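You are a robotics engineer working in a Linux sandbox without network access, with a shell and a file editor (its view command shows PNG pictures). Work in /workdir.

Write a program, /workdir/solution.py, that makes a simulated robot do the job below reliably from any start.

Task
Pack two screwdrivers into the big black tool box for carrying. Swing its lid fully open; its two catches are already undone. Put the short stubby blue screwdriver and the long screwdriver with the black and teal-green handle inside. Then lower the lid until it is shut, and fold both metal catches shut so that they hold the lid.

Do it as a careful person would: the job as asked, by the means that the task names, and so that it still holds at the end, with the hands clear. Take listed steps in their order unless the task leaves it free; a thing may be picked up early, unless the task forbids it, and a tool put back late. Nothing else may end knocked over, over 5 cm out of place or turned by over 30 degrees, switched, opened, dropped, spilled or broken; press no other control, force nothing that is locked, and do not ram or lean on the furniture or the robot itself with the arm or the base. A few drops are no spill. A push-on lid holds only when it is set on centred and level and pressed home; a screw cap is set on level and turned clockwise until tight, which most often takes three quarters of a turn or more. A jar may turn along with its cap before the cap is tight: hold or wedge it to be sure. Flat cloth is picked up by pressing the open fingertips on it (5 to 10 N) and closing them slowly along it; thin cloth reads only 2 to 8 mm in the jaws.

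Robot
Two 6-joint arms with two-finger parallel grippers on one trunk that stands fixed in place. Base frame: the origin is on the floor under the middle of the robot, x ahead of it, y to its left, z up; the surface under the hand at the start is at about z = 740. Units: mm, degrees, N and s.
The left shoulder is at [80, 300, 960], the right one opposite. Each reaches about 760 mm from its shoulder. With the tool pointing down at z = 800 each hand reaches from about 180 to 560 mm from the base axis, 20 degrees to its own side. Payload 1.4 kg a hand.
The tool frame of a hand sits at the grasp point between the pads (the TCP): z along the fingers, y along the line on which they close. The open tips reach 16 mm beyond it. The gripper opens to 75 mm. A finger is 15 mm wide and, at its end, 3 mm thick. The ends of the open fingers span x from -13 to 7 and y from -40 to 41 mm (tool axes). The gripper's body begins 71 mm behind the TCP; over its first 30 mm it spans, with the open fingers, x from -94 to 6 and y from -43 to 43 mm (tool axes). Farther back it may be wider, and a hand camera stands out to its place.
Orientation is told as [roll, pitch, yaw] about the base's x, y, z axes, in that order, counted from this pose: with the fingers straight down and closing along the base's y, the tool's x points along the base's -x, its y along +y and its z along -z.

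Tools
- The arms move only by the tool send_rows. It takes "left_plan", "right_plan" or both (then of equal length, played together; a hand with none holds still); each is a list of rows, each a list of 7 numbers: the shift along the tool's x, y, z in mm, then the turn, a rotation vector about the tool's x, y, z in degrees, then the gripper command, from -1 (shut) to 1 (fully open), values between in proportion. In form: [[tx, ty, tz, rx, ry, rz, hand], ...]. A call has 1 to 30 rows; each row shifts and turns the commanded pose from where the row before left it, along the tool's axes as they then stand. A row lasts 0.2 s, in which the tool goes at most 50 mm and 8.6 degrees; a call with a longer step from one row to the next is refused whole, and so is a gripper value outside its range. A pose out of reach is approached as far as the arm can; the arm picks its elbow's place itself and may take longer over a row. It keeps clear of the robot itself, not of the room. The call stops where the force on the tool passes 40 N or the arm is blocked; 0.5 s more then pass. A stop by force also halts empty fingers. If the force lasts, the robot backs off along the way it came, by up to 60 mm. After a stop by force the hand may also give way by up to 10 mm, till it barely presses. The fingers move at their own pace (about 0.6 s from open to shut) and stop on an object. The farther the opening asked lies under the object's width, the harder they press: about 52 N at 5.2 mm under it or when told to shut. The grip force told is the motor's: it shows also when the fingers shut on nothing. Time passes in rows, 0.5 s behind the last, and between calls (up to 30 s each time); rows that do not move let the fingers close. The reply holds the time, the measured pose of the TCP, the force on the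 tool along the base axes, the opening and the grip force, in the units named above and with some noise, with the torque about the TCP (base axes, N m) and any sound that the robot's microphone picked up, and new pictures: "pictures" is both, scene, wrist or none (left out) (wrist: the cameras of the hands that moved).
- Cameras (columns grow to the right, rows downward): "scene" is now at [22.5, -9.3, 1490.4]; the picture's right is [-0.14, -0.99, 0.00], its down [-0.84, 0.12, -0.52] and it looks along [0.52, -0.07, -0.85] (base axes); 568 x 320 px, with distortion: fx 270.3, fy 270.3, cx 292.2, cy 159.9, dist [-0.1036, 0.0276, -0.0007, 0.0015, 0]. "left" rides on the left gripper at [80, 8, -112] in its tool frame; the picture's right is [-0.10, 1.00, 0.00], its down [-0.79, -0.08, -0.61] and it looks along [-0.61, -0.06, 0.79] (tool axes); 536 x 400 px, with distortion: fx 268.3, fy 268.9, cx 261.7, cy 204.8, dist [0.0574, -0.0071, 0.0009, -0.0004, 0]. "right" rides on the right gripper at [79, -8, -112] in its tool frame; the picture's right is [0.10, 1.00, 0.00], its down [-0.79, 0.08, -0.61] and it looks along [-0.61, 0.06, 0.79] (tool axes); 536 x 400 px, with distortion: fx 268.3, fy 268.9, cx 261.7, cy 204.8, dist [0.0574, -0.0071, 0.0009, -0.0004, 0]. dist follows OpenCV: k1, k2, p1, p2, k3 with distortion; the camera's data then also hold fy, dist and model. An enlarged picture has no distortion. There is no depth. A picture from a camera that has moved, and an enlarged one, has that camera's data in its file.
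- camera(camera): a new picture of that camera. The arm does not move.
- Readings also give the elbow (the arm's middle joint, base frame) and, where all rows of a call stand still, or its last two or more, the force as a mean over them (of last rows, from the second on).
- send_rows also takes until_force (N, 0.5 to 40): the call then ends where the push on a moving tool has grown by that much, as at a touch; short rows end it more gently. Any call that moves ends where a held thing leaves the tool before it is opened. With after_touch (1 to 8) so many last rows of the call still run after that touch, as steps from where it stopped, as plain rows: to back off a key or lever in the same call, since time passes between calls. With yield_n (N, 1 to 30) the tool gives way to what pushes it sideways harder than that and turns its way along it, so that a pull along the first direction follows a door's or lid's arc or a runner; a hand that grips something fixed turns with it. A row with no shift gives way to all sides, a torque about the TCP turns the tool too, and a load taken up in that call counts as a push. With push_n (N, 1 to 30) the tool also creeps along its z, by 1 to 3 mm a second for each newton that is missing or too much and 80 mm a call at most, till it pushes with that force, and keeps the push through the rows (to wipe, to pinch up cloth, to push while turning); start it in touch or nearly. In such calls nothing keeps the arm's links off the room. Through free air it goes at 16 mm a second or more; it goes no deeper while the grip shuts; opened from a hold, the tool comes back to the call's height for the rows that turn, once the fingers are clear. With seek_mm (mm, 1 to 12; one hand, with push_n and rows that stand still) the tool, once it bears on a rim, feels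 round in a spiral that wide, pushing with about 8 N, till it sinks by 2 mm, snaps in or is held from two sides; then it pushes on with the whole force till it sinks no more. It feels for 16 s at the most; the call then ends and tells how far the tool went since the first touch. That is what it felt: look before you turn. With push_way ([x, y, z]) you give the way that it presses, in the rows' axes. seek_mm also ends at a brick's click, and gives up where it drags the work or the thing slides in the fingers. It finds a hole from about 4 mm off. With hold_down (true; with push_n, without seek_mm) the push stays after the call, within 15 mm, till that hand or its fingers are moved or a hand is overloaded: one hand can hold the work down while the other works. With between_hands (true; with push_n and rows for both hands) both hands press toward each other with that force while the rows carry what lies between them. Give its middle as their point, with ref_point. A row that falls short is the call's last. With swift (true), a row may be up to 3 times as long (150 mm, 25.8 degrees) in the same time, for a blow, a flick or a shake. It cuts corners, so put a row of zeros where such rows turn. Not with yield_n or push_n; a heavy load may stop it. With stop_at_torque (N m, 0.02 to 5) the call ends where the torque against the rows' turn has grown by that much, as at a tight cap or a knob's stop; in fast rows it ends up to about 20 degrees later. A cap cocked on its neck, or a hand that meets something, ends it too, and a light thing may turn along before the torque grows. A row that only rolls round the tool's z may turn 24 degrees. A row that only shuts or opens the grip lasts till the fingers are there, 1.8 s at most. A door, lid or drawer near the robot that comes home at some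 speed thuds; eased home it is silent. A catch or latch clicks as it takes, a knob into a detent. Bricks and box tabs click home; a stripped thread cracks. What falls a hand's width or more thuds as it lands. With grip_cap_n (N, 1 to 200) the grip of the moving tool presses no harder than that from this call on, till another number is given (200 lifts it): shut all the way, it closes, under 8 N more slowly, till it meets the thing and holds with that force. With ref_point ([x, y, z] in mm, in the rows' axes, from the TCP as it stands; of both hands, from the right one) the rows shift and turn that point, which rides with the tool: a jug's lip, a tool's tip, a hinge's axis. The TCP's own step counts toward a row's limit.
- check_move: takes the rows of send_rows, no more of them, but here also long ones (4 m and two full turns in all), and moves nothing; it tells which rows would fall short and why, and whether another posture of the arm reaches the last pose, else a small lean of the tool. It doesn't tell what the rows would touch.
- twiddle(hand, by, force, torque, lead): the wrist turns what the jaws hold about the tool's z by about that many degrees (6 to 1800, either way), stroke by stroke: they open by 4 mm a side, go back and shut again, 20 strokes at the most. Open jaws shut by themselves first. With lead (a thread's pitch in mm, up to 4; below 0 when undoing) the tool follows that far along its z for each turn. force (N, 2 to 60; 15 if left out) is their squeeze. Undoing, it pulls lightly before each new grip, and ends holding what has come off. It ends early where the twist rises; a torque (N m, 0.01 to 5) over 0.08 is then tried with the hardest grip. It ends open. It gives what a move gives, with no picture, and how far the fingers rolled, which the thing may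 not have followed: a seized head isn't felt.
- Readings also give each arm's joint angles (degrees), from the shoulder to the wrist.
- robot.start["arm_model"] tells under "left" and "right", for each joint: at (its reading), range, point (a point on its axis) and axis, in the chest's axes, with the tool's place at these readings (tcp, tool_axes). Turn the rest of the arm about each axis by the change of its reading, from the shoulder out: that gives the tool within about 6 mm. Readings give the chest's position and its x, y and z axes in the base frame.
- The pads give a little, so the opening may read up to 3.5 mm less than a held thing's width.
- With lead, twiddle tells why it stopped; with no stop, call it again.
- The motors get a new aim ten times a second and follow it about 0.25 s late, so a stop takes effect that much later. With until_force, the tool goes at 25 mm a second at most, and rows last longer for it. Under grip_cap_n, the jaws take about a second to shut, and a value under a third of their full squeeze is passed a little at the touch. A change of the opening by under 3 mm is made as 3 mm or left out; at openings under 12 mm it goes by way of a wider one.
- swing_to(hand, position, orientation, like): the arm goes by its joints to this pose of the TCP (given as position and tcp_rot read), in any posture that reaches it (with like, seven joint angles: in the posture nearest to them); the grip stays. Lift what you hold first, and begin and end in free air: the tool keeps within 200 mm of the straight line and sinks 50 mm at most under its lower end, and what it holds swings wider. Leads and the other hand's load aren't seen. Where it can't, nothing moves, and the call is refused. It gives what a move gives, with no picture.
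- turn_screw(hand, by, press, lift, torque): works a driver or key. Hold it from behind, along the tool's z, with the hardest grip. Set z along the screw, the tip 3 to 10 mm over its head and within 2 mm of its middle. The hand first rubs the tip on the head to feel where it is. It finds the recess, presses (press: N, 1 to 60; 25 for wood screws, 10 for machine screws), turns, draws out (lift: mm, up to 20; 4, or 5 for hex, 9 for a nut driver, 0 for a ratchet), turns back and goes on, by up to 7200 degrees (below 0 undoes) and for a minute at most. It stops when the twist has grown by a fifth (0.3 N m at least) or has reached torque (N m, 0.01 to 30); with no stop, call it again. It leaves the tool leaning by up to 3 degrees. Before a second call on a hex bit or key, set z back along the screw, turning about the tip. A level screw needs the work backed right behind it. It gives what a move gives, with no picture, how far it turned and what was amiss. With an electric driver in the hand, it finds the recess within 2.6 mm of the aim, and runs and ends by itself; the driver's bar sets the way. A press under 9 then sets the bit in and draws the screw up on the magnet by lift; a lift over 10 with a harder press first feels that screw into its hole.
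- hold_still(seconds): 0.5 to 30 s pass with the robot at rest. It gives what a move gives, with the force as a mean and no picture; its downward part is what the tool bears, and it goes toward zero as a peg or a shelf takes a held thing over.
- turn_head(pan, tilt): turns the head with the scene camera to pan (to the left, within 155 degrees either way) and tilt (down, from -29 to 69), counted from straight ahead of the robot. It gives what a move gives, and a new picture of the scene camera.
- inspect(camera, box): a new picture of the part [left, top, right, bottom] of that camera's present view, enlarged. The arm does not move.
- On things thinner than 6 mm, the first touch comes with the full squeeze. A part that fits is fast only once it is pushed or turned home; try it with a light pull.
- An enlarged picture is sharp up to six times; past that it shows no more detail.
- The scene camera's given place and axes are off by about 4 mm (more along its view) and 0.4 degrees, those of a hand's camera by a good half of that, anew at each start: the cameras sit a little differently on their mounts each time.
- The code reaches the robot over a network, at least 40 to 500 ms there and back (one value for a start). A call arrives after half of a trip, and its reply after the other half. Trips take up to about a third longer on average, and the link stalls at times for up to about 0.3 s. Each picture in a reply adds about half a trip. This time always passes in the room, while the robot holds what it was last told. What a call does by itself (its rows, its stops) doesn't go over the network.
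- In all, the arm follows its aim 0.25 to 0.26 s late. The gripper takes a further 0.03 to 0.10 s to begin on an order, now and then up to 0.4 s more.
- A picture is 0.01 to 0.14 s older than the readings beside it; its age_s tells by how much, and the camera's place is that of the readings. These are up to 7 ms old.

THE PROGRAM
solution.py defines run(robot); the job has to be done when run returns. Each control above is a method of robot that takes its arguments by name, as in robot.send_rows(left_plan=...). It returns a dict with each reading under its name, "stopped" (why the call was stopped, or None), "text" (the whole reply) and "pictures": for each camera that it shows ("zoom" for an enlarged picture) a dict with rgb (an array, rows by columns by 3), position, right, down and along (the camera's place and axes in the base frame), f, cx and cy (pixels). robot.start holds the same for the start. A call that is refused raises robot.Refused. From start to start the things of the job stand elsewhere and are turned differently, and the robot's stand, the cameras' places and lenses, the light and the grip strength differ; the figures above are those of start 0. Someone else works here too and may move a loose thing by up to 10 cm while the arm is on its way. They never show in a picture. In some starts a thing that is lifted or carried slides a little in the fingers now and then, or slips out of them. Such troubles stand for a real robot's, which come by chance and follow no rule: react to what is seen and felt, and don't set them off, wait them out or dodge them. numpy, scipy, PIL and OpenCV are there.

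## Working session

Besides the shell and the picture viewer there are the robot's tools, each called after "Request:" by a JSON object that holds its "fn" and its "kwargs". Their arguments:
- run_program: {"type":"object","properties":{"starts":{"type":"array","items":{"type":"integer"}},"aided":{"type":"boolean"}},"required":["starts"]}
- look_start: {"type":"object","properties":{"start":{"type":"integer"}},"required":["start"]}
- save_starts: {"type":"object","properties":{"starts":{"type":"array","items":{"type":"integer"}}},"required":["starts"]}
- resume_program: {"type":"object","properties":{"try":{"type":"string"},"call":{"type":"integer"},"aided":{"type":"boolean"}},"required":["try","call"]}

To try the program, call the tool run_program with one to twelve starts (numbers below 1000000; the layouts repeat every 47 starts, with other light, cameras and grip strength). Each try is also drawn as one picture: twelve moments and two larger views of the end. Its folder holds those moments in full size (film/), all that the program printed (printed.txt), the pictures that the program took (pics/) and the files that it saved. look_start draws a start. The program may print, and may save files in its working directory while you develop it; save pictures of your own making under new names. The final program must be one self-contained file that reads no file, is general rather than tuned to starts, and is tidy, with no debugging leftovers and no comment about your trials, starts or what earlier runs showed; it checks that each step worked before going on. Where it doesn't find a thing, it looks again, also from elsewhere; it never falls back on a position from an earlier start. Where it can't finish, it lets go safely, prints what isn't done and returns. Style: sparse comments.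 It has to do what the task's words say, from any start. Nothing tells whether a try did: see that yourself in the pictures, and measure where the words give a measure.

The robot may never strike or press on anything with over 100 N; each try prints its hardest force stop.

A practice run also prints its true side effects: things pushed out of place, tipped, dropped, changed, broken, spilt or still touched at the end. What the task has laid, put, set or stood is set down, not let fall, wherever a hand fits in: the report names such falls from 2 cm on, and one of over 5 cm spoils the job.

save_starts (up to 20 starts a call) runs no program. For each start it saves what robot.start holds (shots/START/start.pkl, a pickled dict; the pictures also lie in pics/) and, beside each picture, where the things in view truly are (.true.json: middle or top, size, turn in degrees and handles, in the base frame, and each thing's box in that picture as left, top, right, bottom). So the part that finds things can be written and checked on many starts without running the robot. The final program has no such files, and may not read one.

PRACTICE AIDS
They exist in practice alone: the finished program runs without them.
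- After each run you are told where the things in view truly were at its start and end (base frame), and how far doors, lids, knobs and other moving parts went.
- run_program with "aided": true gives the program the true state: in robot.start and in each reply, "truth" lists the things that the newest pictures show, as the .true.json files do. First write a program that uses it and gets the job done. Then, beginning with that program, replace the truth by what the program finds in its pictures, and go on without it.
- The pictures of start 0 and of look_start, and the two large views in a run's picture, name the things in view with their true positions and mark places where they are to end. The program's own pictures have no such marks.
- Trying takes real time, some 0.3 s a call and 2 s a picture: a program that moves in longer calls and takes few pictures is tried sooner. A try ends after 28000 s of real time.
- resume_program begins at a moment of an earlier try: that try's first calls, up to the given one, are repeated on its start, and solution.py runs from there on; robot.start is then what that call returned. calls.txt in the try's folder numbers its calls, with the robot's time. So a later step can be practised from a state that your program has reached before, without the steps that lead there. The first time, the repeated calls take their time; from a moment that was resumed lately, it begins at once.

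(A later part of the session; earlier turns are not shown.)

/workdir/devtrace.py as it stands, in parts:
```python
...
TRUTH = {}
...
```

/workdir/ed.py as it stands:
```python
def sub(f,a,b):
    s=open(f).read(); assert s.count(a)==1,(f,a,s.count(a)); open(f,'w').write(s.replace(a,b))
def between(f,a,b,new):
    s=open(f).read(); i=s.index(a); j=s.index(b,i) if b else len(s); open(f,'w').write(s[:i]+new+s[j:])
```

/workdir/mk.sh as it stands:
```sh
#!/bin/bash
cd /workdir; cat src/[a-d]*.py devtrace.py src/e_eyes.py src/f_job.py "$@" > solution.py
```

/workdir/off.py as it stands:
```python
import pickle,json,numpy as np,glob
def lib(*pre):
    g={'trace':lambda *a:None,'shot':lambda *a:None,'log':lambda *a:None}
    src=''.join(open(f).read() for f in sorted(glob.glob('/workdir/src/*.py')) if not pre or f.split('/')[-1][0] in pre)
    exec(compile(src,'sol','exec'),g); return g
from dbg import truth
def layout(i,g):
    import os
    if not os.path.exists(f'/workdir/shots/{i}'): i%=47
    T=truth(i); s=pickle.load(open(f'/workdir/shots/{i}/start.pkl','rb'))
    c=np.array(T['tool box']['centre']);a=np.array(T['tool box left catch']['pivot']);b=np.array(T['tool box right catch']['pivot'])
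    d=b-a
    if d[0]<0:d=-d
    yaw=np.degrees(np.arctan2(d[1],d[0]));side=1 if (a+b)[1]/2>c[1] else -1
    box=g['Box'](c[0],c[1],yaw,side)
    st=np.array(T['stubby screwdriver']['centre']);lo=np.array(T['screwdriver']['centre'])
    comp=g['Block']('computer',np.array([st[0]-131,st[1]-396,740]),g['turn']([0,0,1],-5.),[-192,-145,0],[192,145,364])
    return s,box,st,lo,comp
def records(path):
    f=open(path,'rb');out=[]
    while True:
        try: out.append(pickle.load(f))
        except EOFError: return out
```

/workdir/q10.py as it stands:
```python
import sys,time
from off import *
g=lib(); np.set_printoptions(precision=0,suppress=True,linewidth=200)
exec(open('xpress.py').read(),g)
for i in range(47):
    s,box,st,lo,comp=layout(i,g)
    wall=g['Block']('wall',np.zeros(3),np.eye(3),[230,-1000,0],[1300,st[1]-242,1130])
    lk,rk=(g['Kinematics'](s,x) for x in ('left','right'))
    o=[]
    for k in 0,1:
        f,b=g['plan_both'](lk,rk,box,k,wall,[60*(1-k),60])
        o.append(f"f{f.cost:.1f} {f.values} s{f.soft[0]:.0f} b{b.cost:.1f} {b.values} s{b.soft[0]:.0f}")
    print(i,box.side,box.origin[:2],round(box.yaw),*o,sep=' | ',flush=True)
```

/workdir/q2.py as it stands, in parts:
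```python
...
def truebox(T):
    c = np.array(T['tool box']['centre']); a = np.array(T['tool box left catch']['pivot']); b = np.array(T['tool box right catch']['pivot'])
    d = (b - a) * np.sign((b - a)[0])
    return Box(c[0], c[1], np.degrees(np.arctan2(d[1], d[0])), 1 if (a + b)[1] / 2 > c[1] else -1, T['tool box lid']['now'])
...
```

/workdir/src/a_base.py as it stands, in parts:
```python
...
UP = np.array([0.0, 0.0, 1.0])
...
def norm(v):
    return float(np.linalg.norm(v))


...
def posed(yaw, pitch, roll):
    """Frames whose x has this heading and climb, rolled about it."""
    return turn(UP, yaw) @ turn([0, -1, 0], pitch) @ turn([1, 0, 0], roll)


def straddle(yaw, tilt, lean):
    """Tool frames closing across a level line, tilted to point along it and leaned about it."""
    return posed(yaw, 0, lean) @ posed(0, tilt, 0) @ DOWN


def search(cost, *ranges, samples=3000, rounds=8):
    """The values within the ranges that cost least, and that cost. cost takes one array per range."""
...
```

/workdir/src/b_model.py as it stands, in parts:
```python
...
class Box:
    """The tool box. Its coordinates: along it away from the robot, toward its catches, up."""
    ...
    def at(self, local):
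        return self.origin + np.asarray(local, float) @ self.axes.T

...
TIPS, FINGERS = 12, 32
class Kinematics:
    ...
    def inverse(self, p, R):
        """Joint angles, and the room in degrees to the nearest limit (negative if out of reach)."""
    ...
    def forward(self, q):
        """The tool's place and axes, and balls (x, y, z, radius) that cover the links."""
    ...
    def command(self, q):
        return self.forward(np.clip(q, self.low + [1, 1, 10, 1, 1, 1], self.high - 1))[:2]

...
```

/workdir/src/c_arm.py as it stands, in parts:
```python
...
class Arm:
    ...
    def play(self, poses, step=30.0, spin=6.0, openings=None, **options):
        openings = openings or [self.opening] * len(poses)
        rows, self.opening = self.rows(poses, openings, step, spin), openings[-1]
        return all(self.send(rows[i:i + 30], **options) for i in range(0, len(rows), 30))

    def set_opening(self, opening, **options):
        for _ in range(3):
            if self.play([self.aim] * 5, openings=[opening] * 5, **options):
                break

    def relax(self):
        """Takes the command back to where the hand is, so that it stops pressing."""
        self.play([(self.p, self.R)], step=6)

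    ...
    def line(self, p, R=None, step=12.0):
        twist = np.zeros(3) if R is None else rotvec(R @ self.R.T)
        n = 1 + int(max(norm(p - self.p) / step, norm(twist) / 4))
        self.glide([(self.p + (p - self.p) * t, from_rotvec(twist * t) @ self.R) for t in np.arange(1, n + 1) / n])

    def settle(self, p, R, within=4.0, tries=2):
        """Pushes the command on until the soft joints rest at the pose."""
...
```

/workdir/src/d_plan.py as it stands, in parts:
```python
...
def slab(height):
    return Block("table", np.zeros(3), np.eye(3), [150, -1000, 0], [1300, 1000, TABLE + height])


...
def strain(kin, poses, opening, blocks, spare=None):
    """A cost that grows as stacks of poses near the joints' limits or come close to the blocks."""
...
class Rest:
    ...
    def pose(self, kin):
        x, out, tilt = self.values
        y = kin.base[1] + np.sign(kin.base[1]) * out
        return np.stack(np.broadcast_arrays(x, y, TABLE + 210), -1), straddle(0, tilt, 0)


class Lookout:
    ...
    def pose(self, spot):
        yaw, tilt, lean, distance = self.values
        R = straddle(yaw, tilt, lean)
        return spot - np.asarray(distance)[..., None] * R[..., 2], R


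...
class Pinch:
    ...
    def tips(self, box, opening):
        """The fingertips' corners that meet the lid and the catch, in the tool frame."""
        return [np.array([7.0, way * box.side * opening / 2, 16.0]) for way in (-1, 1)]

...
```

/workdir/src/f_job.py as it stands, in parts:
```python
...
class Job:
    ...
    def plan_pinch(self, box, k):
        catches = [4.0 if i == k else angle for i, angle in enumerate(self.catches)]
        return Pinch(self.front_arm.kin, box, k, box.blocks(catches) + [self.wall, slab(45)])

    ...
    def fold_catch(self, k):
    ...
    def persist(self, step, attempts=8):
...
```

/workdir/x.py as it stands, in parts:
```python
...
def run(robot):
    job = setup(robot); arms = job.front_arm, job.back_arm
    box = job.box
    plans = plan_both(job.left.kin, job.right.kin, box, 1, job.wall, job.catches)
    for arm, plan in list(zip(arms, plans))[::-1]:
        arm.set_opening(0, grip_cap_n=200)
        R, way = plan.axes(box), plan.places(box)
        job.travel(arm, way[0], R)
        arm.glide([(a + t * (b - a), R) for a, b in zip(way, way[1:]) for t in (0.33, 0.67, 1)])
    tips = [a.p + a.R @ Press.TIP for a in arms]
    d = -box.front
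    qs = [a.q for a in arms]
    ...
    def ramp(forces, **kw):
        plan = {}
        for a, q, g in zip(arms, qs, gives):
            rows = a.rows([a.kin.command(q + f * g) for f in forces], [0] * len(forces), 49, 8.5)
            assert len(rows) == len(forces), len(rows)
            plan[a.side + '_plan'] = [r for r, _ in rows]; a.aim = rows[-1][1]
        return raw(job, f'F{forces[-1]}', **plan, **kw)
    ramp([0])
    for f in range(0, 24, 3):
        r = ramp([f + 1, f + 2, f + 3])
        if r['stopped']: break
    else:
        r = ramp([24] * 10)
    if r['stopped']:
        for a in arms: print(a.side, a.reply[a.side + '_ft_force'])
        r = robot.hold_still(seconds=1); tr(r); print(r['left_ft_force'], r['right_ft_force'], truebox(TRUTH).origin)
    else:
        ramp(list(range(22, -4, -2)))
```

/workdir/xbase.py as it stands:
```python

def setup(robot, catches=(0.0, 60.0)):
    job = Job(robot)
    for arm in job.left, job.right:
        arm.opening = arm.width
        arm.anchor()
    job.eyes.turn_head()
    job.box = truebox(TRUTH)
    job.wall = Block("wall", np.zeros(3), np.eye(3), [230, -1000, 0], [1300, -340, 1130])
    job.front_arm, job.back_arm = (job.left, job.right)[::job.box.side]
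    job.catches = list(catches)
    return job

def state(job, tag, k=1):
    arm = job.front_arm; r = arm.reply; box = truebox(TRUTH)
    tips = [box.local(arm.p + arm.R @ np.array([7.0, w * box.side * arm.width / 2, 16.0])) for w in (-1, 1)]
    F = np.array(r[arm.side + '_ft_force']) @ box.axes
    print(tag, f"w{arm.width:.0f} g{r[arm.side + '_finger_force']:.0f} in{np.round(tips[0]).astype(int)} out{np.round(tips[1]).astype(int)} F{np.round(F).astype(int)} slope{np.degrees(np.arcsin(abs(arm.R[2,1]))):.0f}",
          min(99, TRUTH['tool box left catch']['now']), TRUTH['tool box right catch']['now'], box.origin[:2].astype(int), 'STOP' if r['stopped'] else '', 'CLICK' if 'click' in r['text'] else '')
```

```bash
cd /workdir && python - <<'EOF'
from off import *
R=records('runs/041_start157/data.pkl')
r=R[-1][3]
for t in r['truth']:
    if 'tool box' in t['name']: print(t)
print(r['text'])
EOF
```

```text
{'name': 'tool box lid', 'centre': [631.0, 126.0, 896.0], 'handles': [[624.0, 238.0, 868.0]], 'moves': 'turns', 'axis': [1.0, 0.06, 0.0], 'pivot': [638.0, 19.0, 864.0], 'now': -0.0, 'shut_open': [0.0, 105.0]}
{'name': 'tool box', 'centre': [631.0, 121.0, 801.0], 'size': [400.0, 200.0, 123.0], 'yaw': -176.0, 'tilt': 0, 'foot_top_z': [740.0, 863.0]}
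{'name': 'tool box left catch', 'centre': [734.0, 242.0, 852.0], 'handles': [[734.0, 249.0, 877.0]], 'moves': 'turns', 'axis': [-1.0, -0.06, 0.0], 'pivot': [735.0, 229.0, 829.0], 'now': 12.9, 'shut_open': [0.0, 60.0]}
{'name': 'tool box right catch', 'centre': [515.0, 223.0, 854.0], 'handles': [[515.0, 224.0, 880.0]], 'moves': 'turns', 'axis': [-1.0, -0.06, 0.0], 'pivot': [515.0, 215.0, 829.0], 'now': 0.0, 'shut_open': [0.0, 60.0]}
time_s: 392.9
left_position: [720.7, 259.8, 886.0]
left_tcp_rot: [-67.3, -28.3, 40.5]
left_ft_force: [2.6, 1.3, -2.5]
left_moment: [0.07, -0.07, 0.04]
left_grip_width: 0.0
left_finger_force: 40.6
left_joint angles: [-8.2, 67.4, 0.0, 51.0, -0.7, 47.0, 40.0]
left_elbow: [320.9, 337.9, 1061.9]
right_position: [697.2, 7.3, 851.5]
right_tcp_rot: [70.3, -26.4, -34.6]
right_ft_force: [-7.3, -1.9, 1.5]
right_moment: [-0.02, 0.03, 0.07]
right_grip_width: 0.0
right_finger_force: 40.6
right_joint angles: [16.9, 75.9, 0.0, 45.8, -11.7, 62.0, 52.5]
right_elbow: [324.2, -220.1, 1024.1]
left joints allow a turn about the tool's z of: [160.0, -70.0]
chest position: [0.1, 0.0, 960.2]
chest axes: [[1.0, 0.0, 0.0], [0.0, 1.0, 0.0], [0.0, 0.0, 1.0]]
head pan, tilt: [0.0, 52.1]
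```

```bash
cd /workdir && for d in runs/035_start157 runs/035_start151 runs/034_start105 runs/035_start126 runs/035_start136; do t=$(grep -B8 -m1 "^pinch 0" $d/log.txt | grep -oE "^  . t[0-9.]+" | tail -1 | grep -oE "[0-9.]+$"); echo $d $t; grep -n " $t" $d/calls.txt | head -2 | cut -c1-120; done; sed -n 95,100p runs/035_start157/calls.txt | cut -c1-150
```

```text
runs/035_start157 333.2
110:110 333.2 s send_rows
runs/035_start151 292.8
95:95 292.8 s send_rows
runs/034_start105 281.1
96:96 281.1 s send_rows
runs/035_start126 316.5
97:97 316.5 s send_rows
runs/035_start136 299.0
97:97 299.0 s send_rows
95 283.4 s send_rows
96 286.7 s send_rows
97 286.9 s inspect
98 288.1 s camera
99 289.8 s send_rows
100 291.7 s send_rows
```

```bash
cd /workdir && python - <<'EOF'
from ed import *
sub('x.py', "job = setup(robot); arms", "job = setup(robot, (60., 60.)); arms")
sub('x.py', "box, 1, job.wall", "box, 0, job.wall")
sub('x.py', """    for f in range(0, 24, 3):
        r = ramp([f + 1, f + 2, f + 3])
        if r['stopped']: break
    else:
        r = ramp([24] * 10)""", """    for f in range(0, 39, 3):
        r = ramp([f + 1, f + 2, f + 3])
        if r['stopped'] or 'click' in r['text']: break""")
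sub('x.py', "ramp(list(range(22, -4, -2)))", "ramp(list(range(f, -4, -2)))")
EOF
./mk.sh xbase.py xpress.py x.py
```

```text
(no output)
```

Request:
{"fn": "resume_program", "kwargs": {"try": "runs/035_start157", "call": 110, "aided": true}}

```text
start 157: the program ran to its end; ended at 384 s after 25 calls; force stops 0; side effects: tool box is still touched; tool box lid is still touched; picture: runs/042_start157/film.png
truly, at the start (base frame, mm): tool box lid middle [631.0, 128.0, 896.0], turned to -0.0 degrees (shut 0.0, open 105.0); stubby screwdriver middle [610.0, -90.0, 755.0], turned 90.0 degrees; tool box middle [631.0, 123.0, 801.0], turned -177.0 degrees; screwdriver middle [476.0, -177.0, 756.0], turned 94.0 degrees; tool box left catch middle [734.0, 256.0, 835.0], turned to 60.0 degrees (shut 0.0, open 60.0); tool box right catch middle [514.0, 244.0, 835.0], turned to 60.0 degrees (shut 0.0, open 60.0); fan connector middle [502.0, -285.0, 743.0], turned 173.0 degrees; washer bag middle [448.0, -260.0, 748.0]; dusting brush middle [405.0, 370.0, 748.0], turned -178.0 degrees; washer middle [451.0, -237.0, 741.0], turned 90.0 degrees; fan lead middle [533.0, -222.0, 742.0]; case fan rotor middle [592.0, -257.0, 753.0], turned to -0.0 degrees (shut 0.0, open 360.0); case fan middle [592.0, -257.0, 752.0], turned 118.0 degrees; washer middle [440.0, -225.0, 741.0], turned 90.0 degrees; computer middle [479.0, -486.0, 922.0], turned 85.0 degrees; sponge middle [370.0, 470.0, 756.0]
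truly, at the end (base frame, mm): tool box lid middle [631.0, 129.0, 896.0], turned to -0.0 degrees (shut 0.0, open 105.0); tool box middle [631.0, 124.0, 801.0], turned -177.0 degrees; tool box left catch middle [734.0, 257.0, 835.0], turned to 60.0 degrees (shut 0.0, open 60.0); tool box right catch middle [515.0, 229.0, 853.0], turned to 4.1 degrees (shut 0.0, open 60.0); warranty leaflet middle [384.0, -101.0, 740.0], its own corners [[431.0, -163.0, 740.0], [428.0, -38.0, 741.0], [338.0, -40.0, 740.0], [341.0, -165.0, 740.0]], 100% lying open; drive dock middle [606.0, 400.0, 773.0], turned 90.0 degrees; dusting brush middle [405.0, 370.0, 748.0], turned -178.0 degrees; fan lead middle [533.0, -222.0, 742.0]; washer bag middle [448.0, -260.0, 748.0]; case fan rotor middle [592.0, -257.0, 753.0], turned to -0.0 degrees (shut 0.0, open 360.0); case fan middle [592.0, -257.0, 752.0], turned 118.0 degrees; block battery middle [775.0, -99.0, 753.0], turned 90.0 degrees; sponge middle [370.0, 470.0, 756.0]; fan tester middle [775.0, -148.0, 758.0], turned 90.0 degrees; dock cord middle [524.0, 537.0, 746.0]; hard drive middle [812.0, 317.0, 753.0], turned 92.0 degrees
truly, parts that move: tool box lid turns from 0 (shut) to 105 (open) degrees: -0 at the start, -0 to 105 on the way, -0 at the end; tool box left catch turns from 0 (shut) to 60 (open) degrees: 60 at the start, 60 to 60 on the way, 60 at the end; tool box right catch turns from 0 (shut) to 60 (open) degrees: 60 at the start, 4.1 to 60 on the way, 4.1 at the end; case fan rotor turns from 0 (shut) to 360 (open) degrees: -0 at the start, -0 to -0 on the way, -0 at the end; speed dial turns from 0 (shut) to 270 (open) degrees: 0 at the start, 0 to 0 on the way, 0 at the end; tester switch turns from -10 (shut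) to 10 (open) degrees: -10 at the start, -10 to -10 on the way, -10 at the end; supply switch turns from -10 (shut) to 10 (open) degrees: -10 at the start, -10 to -10 on the way, -10 at the end
F0 t365.0 l p[-112  119  128] F[8 2 0] r p[-115 -104   96] F[ 3  1 -1] 60.0 4.1 [631 124] 3 None
F3 t366.3 l p[-115  111  132] F[-7 -1  0] r p[-118  -99   97] F[-5 -3 -1] 60.0 4.1 [631 124] 3 None
F6 t367.7 l p[-117  100  135] F[1 1 0] r p[-119  -98   95] F[ 1 -3  1] 60.0 4.1 [631 124] 3 None
F9 t369.0 l p[-118   96  134] F[-6  1  0] r p[-119  -98   95] F[ 2 -6  0] 60.0 4.1 [631 124] 3 None
F12 t370.4 l p[-118   96  131] F[3 6 0] r p[-119  -97   95] F[ 4 -9  0] 60.0 4.1 [631 124] 3 None
F15 t371.7 l p[-118   95  132] F[-2  8  0] r p[-120  -97   92] F[ -9 -14   1] 60.0 4.1 [631 124] 3 None
F18 t373.1 l p[-119   94  131] F[-1  9  0] r p[-121  -96   86] F[ -5 -14   0] 60.0 4.1 [631 124] 3 None
F21 t374.4 l p[-121   93  130] F[-10  11   0] r p[-123  -96   83] F[ -8 -18   0] 60.0 4.1 [631 124] 3 None
F24 t375.8 l p[-120   93  129] F[ 4 17  2] r p[-123  -95   83] F[  1 -19   0] 60.0 4.1 [631 124] 3 None
F27 t377.2 l p[-122   92  129] F[-6 17  0] r p[-127  -95   77] F[  4 -21   0] 60.0 4.1 [631 124] 3 None
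F30 t378.6 l p[-121   91  129] F[-1 21  1] r p[-127  -94   77] F[-10 -26   0] 60.0 4.1 [631 124] 3 None
F33 t379.9 l p[-122   90  129] F[-2 23  1] r p[-128  -93   75] F[ -2 -27   1] 60.0 4.1 [631 124] 3 None
F36 t381.7 l p[-120   97  127] F[-1  1  0] r p[-131  -99   67] F[-4 -2  0] 60.0 4.1 [631 124] 3 stopped in row 3 (right hand): the arm was blocked (hand on something outside); the commanded pose is now the measured one stopped in row 3 (right hand): the arm was blocked (hand on something outside); the commanded pose is now the measured one
left [-1.5, 1.3, -0.2]
right [-3.4, -2.1, 0.0]
[-2.0, 1.2, 0.4] [-1.8, -1.8, 0.5] [631. 124. 740.]
```

Request:
{"fn": "resume_program", "kwargs": {"try": "runs/035_start151", "call": 95, "aided": true}}

```text
start 151: the program ran to its end; ended at 334 s after 18 calls; force stops 0; side effects: none; picture: runs/043_start151/film.png
truly, at the start (base frame, mm): tool box lid middle [640.0, 100.0, 896.0], turned to -0.0 degrees (shut 0.0, open 105.0); stubby screwdriver middle [660.0, -90.0, 755.0], turned 90.0 degrees; tool box middle [640.0, 95.0, 801.0], turned 178.0 degrees; screwdriver middle [526.0, -177.0, 756.0], turned 94.0 degrees; tool box left catch middle [755.0, 217.0, 835.0], turned to 60.0 degrees (shut 0.0, open 60.0); tool box right catch middle [535.0, 226.0, 835.0], turned to 60.0 degrees (shut 0.0, open 60.0); dusting brush middle [455.0, 370.0, 748.0], turned -178.0 degrees; washer middle [490.0, -225.0, 741.0], turned 90.0 degrees; washer bag middle [498.0, -260.0, 748.0]; washer middle [501.0, -237.0, 741.0], turned 90.0 degrees; warranty leaflet middle [435.0, -101.0, 740.0], its own corners [[481.0, -163.0, 740.0], [478.0, -38.0, 740.0], [388.0, -40.0, 740.0], [391.0, -165.0, 741.0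]], 100% lying open; sponge middle [420.0, 470.0, 756.0]; fan connector middle [552.0, -285.0, 743.0], turned 173.0 degrees; fan lead middle [583.0, -222.0, 742.0]; supply switch middle [371.0, -474.0, 800.0], turned to -10.0 degrees (shut -10.0, open 10.0); computer middle [529.0, -486.0, 922.0], turned 85.0 degrees
truly, at the end (base frame, mm): tool box lid middle [638.0, 96.0, 896.0], turned to -0.0 degrees (shut 0.0, open 105.0); tool box middle [638.0, 91.0, 801.0], turned 179.0 degrees; tool box left catch middle [750.0, 216.0, 835.0], turned to 60.0 degrees (shut 0.0, open 60.0); tool box right catch middle [530.0, 202.0, 854.0], turned to 0.0 degrees (shut 0.0, open 60.0); warranty leaflet middle [440.0, -110.0, 740.0], its own corners [[490.0, -168.0, 740.0], [479.0, -44.0, 741.0], [389.0, -52.0, 740.0], [400.0, -176.0, 740.0]], 100% lying open; dusting brush middle [455.0, 370.0, 748.0], turned -178.0 degrees; fan lead middle [583.0, -222.0, 742.0]; drive dock middle [656.0, 400.0, 773.0], turned 90.0 degrees; washer bag middle [498.0, -260.0, 748.0]; case fan rotor middle [642.0, -257.0, 753.0], turned to -0.0 degrees (shut 0.0, open 360.0); case fan middle [642.0, -257.0, 752.0], turned 118.0 degrees; sponge middle [420.0, 470.0, 756.0]; block battery middle [825.0, -99.0, 753.0], turned 90.0 degrees; speed dial middle [836.0, -146.0, 777.0], turned to 0.0 degrees (shut 0.0, open 270.0); fan tester middle [825.0, -148.0, 758.0], turned 90.0 degrees; dock cord middle [574.0, 537.0, 746.0]
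truly, parts that move: tool box lid turns from 0 (shut) to 105 (open) degrees: -0 at the start, -0 to 105 on the way, -0 at the end; tool box left catch turns from 0 (shut) to 60 (open) degrees: 60 at the start, 60 to 60 on the way, 60 at the end; tool box right catch turns from 0 (shut) to 60 (open) degrees: 60 at the start, -0 to 60 on the way, 0 at the end; supply switch turns from -10 (shut) to 10 (open) degrees: -10 at the start, -10 to -10 on the way, -10 at the end; speed dial turns from 0 (shut) to 270 (open) degrees: 0 at the start, 0 to 0 on the way, 0 at the end; case fan rotor turns from 0 (shut) to 360 (open) degrees: -0 at the start, -0 to -0 on the way, -0 at the end
F0 t324.7 l p[-113  119  126] F[3 2 2] r p[-114 -103   99] F[-5 -2  0] 60.0 4.1 [638  91] -1 None
F3 t326.1 l p[-115  115  126] F[-6  0 -2] r p[-115  -97  100] F[ 8 -1  0] 60.0 3.8 [638  91] -1 None
F6 t327.6 l p[-115  114  126] F[-1  5 -1] r p[-116  -96   99] F[-5 -5  0] 60.0 3.5 [638  91] -1 None
F9 t328.9 l p[-115  113  125] F[6 9 1] r p[-117  -96   98] F[-1 -7  0] 60.0 3.2 [638  91] -1 None
F12 t330.3 l p[-116  112  124] F[0 9 1] r p[-117  -95   98] F[-6 -9  2] 60.0 3.0 [638  91] -1 None
F15 t331.7 l p[-117  110  124] F[-4 10  1] r p[-117  -95   96] F[ -8 -11   1] 60.0 -0.0 [638  91] -1 None heard: click
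F-2 t334.1 l p[-112  124  124] F[-5 -2  0] r p[-113 -109   93] F[2 1 0] 60.0 0.0 [638  91] -1 None
```

```bash
cd /workdir && cat > xpress.py <<'EOF'

class Press:
    TIP = np.array([0.0, 0.0, 16.0])
    FOLD = [(178, 100), (145, 100), (122, 116)]
    BRACE = [(-135, 105), (-106, 92)]

    def __init__(self, kin, box, path, slopes, span, blocks, spare):
        self.path, self.face = path, np.sign(path[0][0])

        def cost(*values):
            slope, tilt, skew, along = self.values = values
            R, places = self.axes(box), self.places(box)
            q = kin.inverse(places[-1], R)[0]
            give = kin.give(q, self.TIP, -self.face * box.front)
            self.soft = np.linalg.norm(kin.forward(q + give)[0] - kin.forward(q)[0], axis=-1)
            return (strain(kin, [(p, R) for p in places], 0, blocks, spare) + 0.3 * self.soft
                    + 0.003 * (slope - np.mean(slopes)) ** 2 + 0.0003 * tilt ** 2 + 0.01 * skew ** 2 + 0.03 * (span[1] - along))

        self.values, self.cost = search(cost, slopes, (-20, 62), (-20, 20), span, samples=1000, rounds=6)
        cost(*np.array(self.values)[:, None]); self.values = np.ravel(self.values)

    def axes(self, box):
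        slope, tilt, skew, _ = self.values
        return posed(box.yaw, 0, -self.face * box.side * slope) @ straddle(skew, tilt, 0)

    def places(self, box):
        R = self.axes(box)
        lean = R[..., 2] @ box.along / R[..., 2, 2]
        along = self.values[3] - 20 * lean * (self.face > 0)
        return [box.at(np.stack(np.broadcast_arrays(along, *point), -1)) - R @ self.TIP for point in self.path]


def plan_both(lk, rk, box, k, wall, catches):
    fk, bk = (lk, rk)[::box.side]
    blocks = box.blocks([4.0 if i == k else a for i, a in enumerate(catches)]) + [wall, slab(45)]
    u = Box.CATCHES[k]
    front = Press(fk, box, Press.FOLD, (2, 16), (u - 12, u), blocks, {"lid": FINGERS, "body": FINGERS, f"catch{k}": FINGERS})
    back = Press(bk, box, Press.BRACE, (30, 70), (u - 110, u - 5), blocks, {"lid": TIPS, "body": TIPS})
    return front, back
EOF
OMP_NUM_THREADS=1 python q10.py | sed 's/\. / /g; s/\.\]/]/g; s/  */ /g' | awk -F'|' '{print $1 $2 $3 $4 "|" substr($5,1,28) "|" $6}'
```

```text
0  -1  [629 80]  0 | f1.9 [ 13 13 -0 -110] s6 b1| f87.2 [16 62 16 98] s9 b3.2 [55 41 -2 90] s7
1  -1  [576 88]  -5 | f1.7 [ 13 -2 -0 -110] s6 b1| f4.6 [16 44 10 98] s8 b2.5 [ 55 39 -0 105] s6
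2  -1  [621 107]  -10 | f2.0 [ 14 9 -0 -110] s6 b1.| f6.6 [16 56 16 99] s8 b4.5 [55 41 -2 40] s6
3  1  [688 71]  -6 | f2.1 [ 10 22 0 -110] s6 b1.| f2016.4 [15 62 3 98] s9 b4.4 [56 41 2 55] s7
4  1  [631 40]  -6 | f1.7 [ 11 9 0 -110] s6 b1.1| f23.5 [ 15 62 -11 98] s9 b2.6 [ 54 38 1 105] s7
5  1  [547 84]  4 | f1.3 [ 10 -5 0 -110] s4 b1.| f2.5 [ 11 33 -1 110] s7 b2.2 [ 53 31 0 105] s6
6  -1  [528 82]  4 | f1.5 [ 11 -6 -0 -110] s5 b0| f3.8 [16 40 7 98] s8 b1.6 [ 53 18 -0 105] s5
7  1  [560 77]  5 | f1.4 [ 11 -6 0 -110] s5 b1.| f2.6 [ 14 35 -1 109] s7 b2.4 [ 53 35 0 105] s7
8  -1  [636 33]  -4 | f1.8 [ 11 9 -0 -110] s6 b1.| f8.9 [16 58 16 98] s9 b3.8 [56 42 -3 73] s7
9  1  [684 14]  3 | f2.0 [ 11 18 0 -110] s6 b1.| f1161.8 [ 16 62 -10 98] s9 b5.1 [57 42 3 30] s7
10  1  [640 95]  -2 | f1.7 [ 10 8 -0 -110] s5 b1.| f17.5 [ 7 61 -18 98] s9 b3.6 [55 41 1 78] s7
11  1  [651 81]  5 | f1.7 [ 11 6 0 -110] s5 b1.4| f7.8 [ 16 58 -15 98] s9 b4.7 [56 42 3 45] s7
12  -1  [623 31]  1 | f1.8 [ 12 9 -0 -110] s6 b1.| f11.9 [15 59 15 98] s9 b2.7 [ 55 40 -3 105] s7
13  1  [583 71]  0 | f1.5 [ 10 -2 0 -110] s5 b1.| f4.2 [12 42 -9 98] s8 b2.4 [ 54 34 0 105] s7
14  -1  [603 24]  -3 | f1.6 [ 11 0 -0 -110] s5 b1.| f5.1 [ 15 49 12 100] s8 b2.7 [ 55 40 -1 105] s7
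15  1  [520 77]  -4 | f1.3 [ 10 -1 0 -110] s4 b0.| f2.5 [ 11 33 -1 110] s7 b1.6 [ 54 14 -0 105] s5
16  1  [631 123]  3 | f1.6 [ 10 2 0 -110] s5 b1.3| f5.7 [ 16 52 -13 98] s8 b4.3 [56 41 1 56] s7
17  1  [600 -6]  -7 | f1.6 [ 10 5 -0 -110] s5 b1.| f7.6 [ 16 58 -15 98] s9 b2.1 [ 54 27 1 105] s6
18  -1  [591 47]  6 | f1.7 [ 11 5 -0 -110] s5 b1.| f6.9 [16 57 16 98] s9 b2.1 [ 53 28 -0 105] s6
19  1  [570 58]  -3 | f1.4 [ 10 -3 -0 -110] s5 b1| f3.9 [15 41 -8 98] s8 b2.1 [ 54 26 1 105] s6
20  -1  [578 61]  0 | f1.6 [ 11 -1 -0 -110] s5 b1| f4.9 [ 16 47 12 100] s8 b2.2 [ 54 32 -0 105] s6
21  -1  [576 9]  -1 | f1.5 [ 11 -5 -0 -110] s5 b1| f4.0 [16 42 9 99] s8 b2.3 [ 53 32 -1 105] s6
22  -1  [547 137]  0 | f1.7 [ 13 0 0 -110] s6 b1.0| f4.9 [ 16 47 12 100] s8 b2.0 [ 52 30 -0 105] s6
23  -1  [631 -16]  1 | f1.7 [ 11 7 -0 -110] s6 b1.| f9.9 [16 59 16 98] s9 b3.1 [56 42 -3 99] s7
24  1  [549 -2]  -2 | f1.5 [ 10 -7 0 -110] s5 b0.| f3.2 [16 37 -2 98] s7 b1.9 [ 54 22 0 105] s6
25  -1  [542 84]  3 | f1.6 [ 12 -5 -0 -110] s5 b0| f4.2 [16 42 9 99] s8 b1.8 [ 52 22 -1 105] s5
26  -1  [542 85]  -1 | f1.6 [ 12 -7 0 -110] s5 b1.| f3.7 [16 39 6 98] s8 b1.9 [ 53 27 -1 105] s6
27  1  [595 67]  1 | f1.5 [ 10 -3 0 -110] s5 b1.| f4.4 [ 15 43 -10 98] s8 b2.8 [ 53 40 1 105] s7
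28  -1  [576 52]  -3 | f1.6 [ 11 -4 -0 -110] s5 b1| f4.4 [16 43 10 99] s8 b2.3 [ 53 35 -0 105] s6
29  -1  [592 100]  0 | f1.8 [ 13 7 -0 -110] s6 b1.| f6.8 [16 57 15 98] s8 b2.4 [ 54 37 0 105] s6
30  1  [629 36]  3 | f1.6 [ 11 3 0 -110] s5 b1.2| f6.0 [ 16 54 -14 98] s8 b3.6 [55 41 2 79] s7
31  1  [613 1]  6 | f1.6 [ 11 -0 0 -110] s5 b1.| f4.9 [ 16 47 -11 98] s8 b3.4 [55 41 2 83] s7
32  1  [603 101]  -8 | f1.6 [ 9 3 -0 -110] s5 b1.1| f10.1 [ 12 59 -16 98] s8 b2.3 [ 54 30 1 105] s6
33  -1  [540 79]  -5 | f1.6 [ 12 -10 -1 -110] s5 b| f3.1 [ 16 38 2 105] s8 b2.1 [ 52 30 -1 105] s6
34  -1  [561 128]  4 | f1.8 [ 12 6 -0 -110] s6 b1.| f6.2 [16 54 14 98] s8 b2.0 [ 53 27 0 105] s6
35  1  [586 66]  0 | f1.5 [ 10 -4 0 -110] s5 b1.| f4.2 [15 42 -9 99] s8 b2.6 [ 52 37 0 105] s7
36  -1  [628 82]  1 | f1.9 [ 12 14 -0 -110] s6 b1| f678.5 [16 62 15 98] s9 b2.9 [ 56 42 -3 103] s7
37  -1  [570 126]  -6 | f1.8 [ 14 0 -0 -110] s6 b1.| f4.9 [16 47 11 98] s8 b2.5 [ 56 39 -2 105] s6
38  -1  [640 36]  -7 | f1.8 [ 13 7 -0 -110] s6 b1.| f7.2 [16 58 16 98] s9 b4.4 [56 41 -2 48] s7
39  -1  [545 149]  -1 | f1.8 [ 13 1 -0 -110] s6 b1.| f5.0 [16 48 12 99] s8 b2.0 [ 53 31 -0 105] s6
40  -1  [589 27]  6 | f1.6 [ 11 3 0 -110] s5 b1.0| f6.0 [16 54 13 98] s8 b2.0 [ 52 27 -0 105] s6
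41  -1  [575 51]  1 | f1.6 [ 11 -1 -0 -110] s5 b1| f4.9 [ 16 47 12 100] s8 b2.1 [ 54 29 -1 105] s6
42  1  [595 55]  -9 | f1.6 [ 9 3 0 -110] s5 b1.0 | f7.4 [ 16 57 -14 98] s8 b2.0 [ 54 24 1 105] s6
43  1  [521 50]  11 | f1.4 [ 11 -15 0 -110] s4 b1| f2.1 [ 11 22 0 110] s7 b2.2 [ 53 32 1 105] s6
44  -1  [587 58]  -9 | f1.7 [ 12 -5 0 -110] s5 b1.| f4.1 [16 42 8 99] s8 b3.1 [56 42 -3 92] s7
45  -1  [599 112]  11 | f1.9 [ 12 16 0 -110] s6 b0.| f1012.5 [16 62 9 98] s9 b2.0 [ 53 26 0 105] s6
46  1  [537 35]  6 | f1.4 [ 11 -12 0 -110] s5 b1| f2.4 [ 12 30 -1 110] s7 b2.1 [ 52 30 0 105] s6
```

```bash
cd /workdir && grep -h -o "stopped in row.*" runs/037*/log.txt | head -3; cat > x.py <<'EOF'

def run(robot):
    job = setup(robot); arm = job.front_arm
    def squeeze(pinch, box, lead, inward, final):
        p, R, hover = pinch.pose(box)
        arm.line(hover, R); arm.set_opening(pinch.OPENING)
        arm.settle(hover, R); arm.line(p - 15 * UP, R, 6)
        on_lid, on_catch = pinch.tips(box, pinch.OPENING - 20)
        give = arm.kin.give(arm.q, on_lid, -UP) + arm.kin.give(arm.q, on_catch, -inward * box.front)
        force = min(lead / norm(arm.kin.forward(arm.q + give)[0] - arm.p), 22.0); q = arm.q
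        print('== k', pinch.k, pinch.values, 'force', round(force, 1))
        arm.play([arm.kin.command(q + s * force * give) for s in (0.3, 0.6, 0.8, 1, 1)], 49, 8.5, [75, 75, 70, 65, 62])
        state(job, '  lean')
        arm.play([arm.kin.command(q + force * give)] * 3, 49, 8.5, [final] * 3)
        state(job, '  shut'); print(arm.reply['stopped'])
        arm.relax(); arm.line(hover, R)
    job.SQUEEZES = []
    job.persist(lambda: job.fold_catch(1), 1)
    box = truebox(TRUTH)
    pinch = job.plan_pinch(box, 1)
    for lead in 45, 60, 75, 90, 105:
        if not arm.clicks: squeeze(pinch, truebox(TRUTH), lead, 0.6, 24)
EOF
./mk.sh xbase.py x.py
```

```text
stopped in row 1 (left hand): the held thing left the tool; the commanded pose is now the measured one stopped in row 1 (left hand): the held thing left the tool; the commanded pose is now the measured one
stopped in row 2 (left hand): the held thing left the tool; the commanded pose is now the measured one stopped in row 2 (left hand): the held thing left the tool; the commanded pose is now the measured one
stopped in row 2 (left hand): the held thing left the tool; the commanded pose is now the measured one stopped in row 2 (left hand): the held thing left the tool; the commanded pose is now the measured one
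```

Request:
{"fn": "resume_program", "kwargs": {"try": "runs/035_start157", "call": 123, "aided": true}}

```text
start 157: the program ran to its end; ended at 415 s after 24 calls; force stops 0; side effects: none; picture: runs/044_start157/film.png
truly, at the start (base frame, mm): tool box lid middle [631.0, 128.0, 896.0], turned to -0.0 degrees (shut 0.0, open 105.0); stubby screwdriver middle [610.0, -90.0, 755.0], turned 90.0 degrees; tool box middle [631.0, 123.0, 801.0], turned -177.0 degrees; screwdriver middle [476.0, -177.0, 756.0], turned 94.0 degrees; tool box left catch middle [734.0, 256.0, 835.0], turned to 60.0 degrees (shut 0.0, open 60.0); tool box right catch middle [514.0, 244.0, 835.0], turned to 60.0 degrees (shut 0.0, open 60.0); fan connector middle [502.0, -285.0, 743.0], turned 173.0 degrees; washer bag middle [448.0, -260.0, 748.0]; dusting brush middle [405.0, 370.0, 748.0], turned -178.0 degrees; washer middle [451.0, -237.0, 741.0], turned 90.0 degrees; fan lead middle [533.0, -222.0, 742.0]; case fan rotor middle [592.0, -257.0, 753.0], turned to -0.0 degrees (shut 0.0, open 360.0); case fan middle [592.0, -257.0, 752.0], turned 118.0 degrees; washer middle [440.0, -225.0, 741.0], turned 90.0 degrees; computer middle [479.0, -486.0, 922.0], turned 85.0 degrees; sponge middle [370.0, 470.0, 756.0]
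truly, at the end (base frame, mm): tool box lid middle [632.0, 124.0, 896.0], turned to -0.0 degrees (shut 0.0, open 105.0); tool box middle [633.0, 119.0, 801.0], turned -177.0 degrees; tool box left catch middle [736.0, 234.0, 854.0], turned to 0.0 degrees (shut 0.0, open 60.0); tool box right catch middle [517.0, 222.0, 854.0], turned to 0.0 degrees (shut 0.0, open 60.0); dock switch middle [654.0, 346.0, 767.0], turned to -10.0 degrees (shut -10.0, open 10.0); hard drive middle [812.0, 317.0, 753.0], turned 92.0 degrees; drive dock middle [606.0, 400.0, 773.0], turned 90.0 degrees; washer bag middle [448.0, -260.0, 748.0]; washer middle [440.0, -225.0, 741.0], turned 90.0 degrees; warranty leaflet middle [384.0, -101.0, 740.0], its own corners [[431.0, -163.0, 740.0], [428.0, -38.0, 741.0], [338.0, -40.0, 740.0], [341.0, -165.0, 740.0]], 100% lying open; hard drive middle [812.0, 454.0, 753.0], turned 87.0 degrees; supply switch middle [321.0, -474.0, 800.0], turned to -10.0 degrees (shut -10.0, open 10.0); computer middle [479.0, -486.0, 922.0], turned 85.0 degrees; fan connector middle [502.0, -285.0, 743.0], turned 173.0 degrees; fan lead middle [533.0, -222.0, 742.0]; spare mainboard middle [1040.0, 140.0, 803.0], turned 90.0 degrees
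truly, parts that move: tool box lid turns from 0 (shut) to 105 (open) degrees: -0 at the start, -0 to -0 on the way, -0 at the end; tool box left catch turns from 0 (shut) to 60 (open) degrees: 60 at the start, 0 to 60 on the way, 0 at the end; tool box right catch turns from 0 (shut) to 60 (open) degrees: 60 at the start, 0 to 60 on the way, 0 at the end; case fan rotor turns from 0 (shut) to 360 (open) degrees: -0 at the start, -0 to -0 on the way, -0 at the end; supply switch turns from -10 (shut) to 10 (open) degrees: -10 at the start, -10 to -10 on the way, -10 at the end; dock switch turns from -10 (shut) to 10 (open) degrees: -10 at the start, -10 to -10 on the way, -10 at the end
Hitch: the catch does not click.
== k 1 [ 39.9  43.3  -8.5 -14.1] force 4.4
  lean w62 g1 in[ 85  72 150] out[ 95 118 110] F[4 2 4] slope40 13.0 0.0 [631 121]  
  shut w24 g2 in[ 89  86 149] out[ 94 104 134] F[2 3 5] slope40 4.3 0.0 [632 120]  
None
== k 1 [ 39.9  43.3  -8.5 -14.1] force 5.8
  lean w63 g0 in[ 85  72 149] out[ 95 118 109] F[0 3 6] slope40 4.3 0.0 [632 120]  
  shut w24 g1 in[ 88  83 149] out[ 93 100 133] F[-1  3  7] slope41 0.0 0.0 [633 119]  CLICK
None
```

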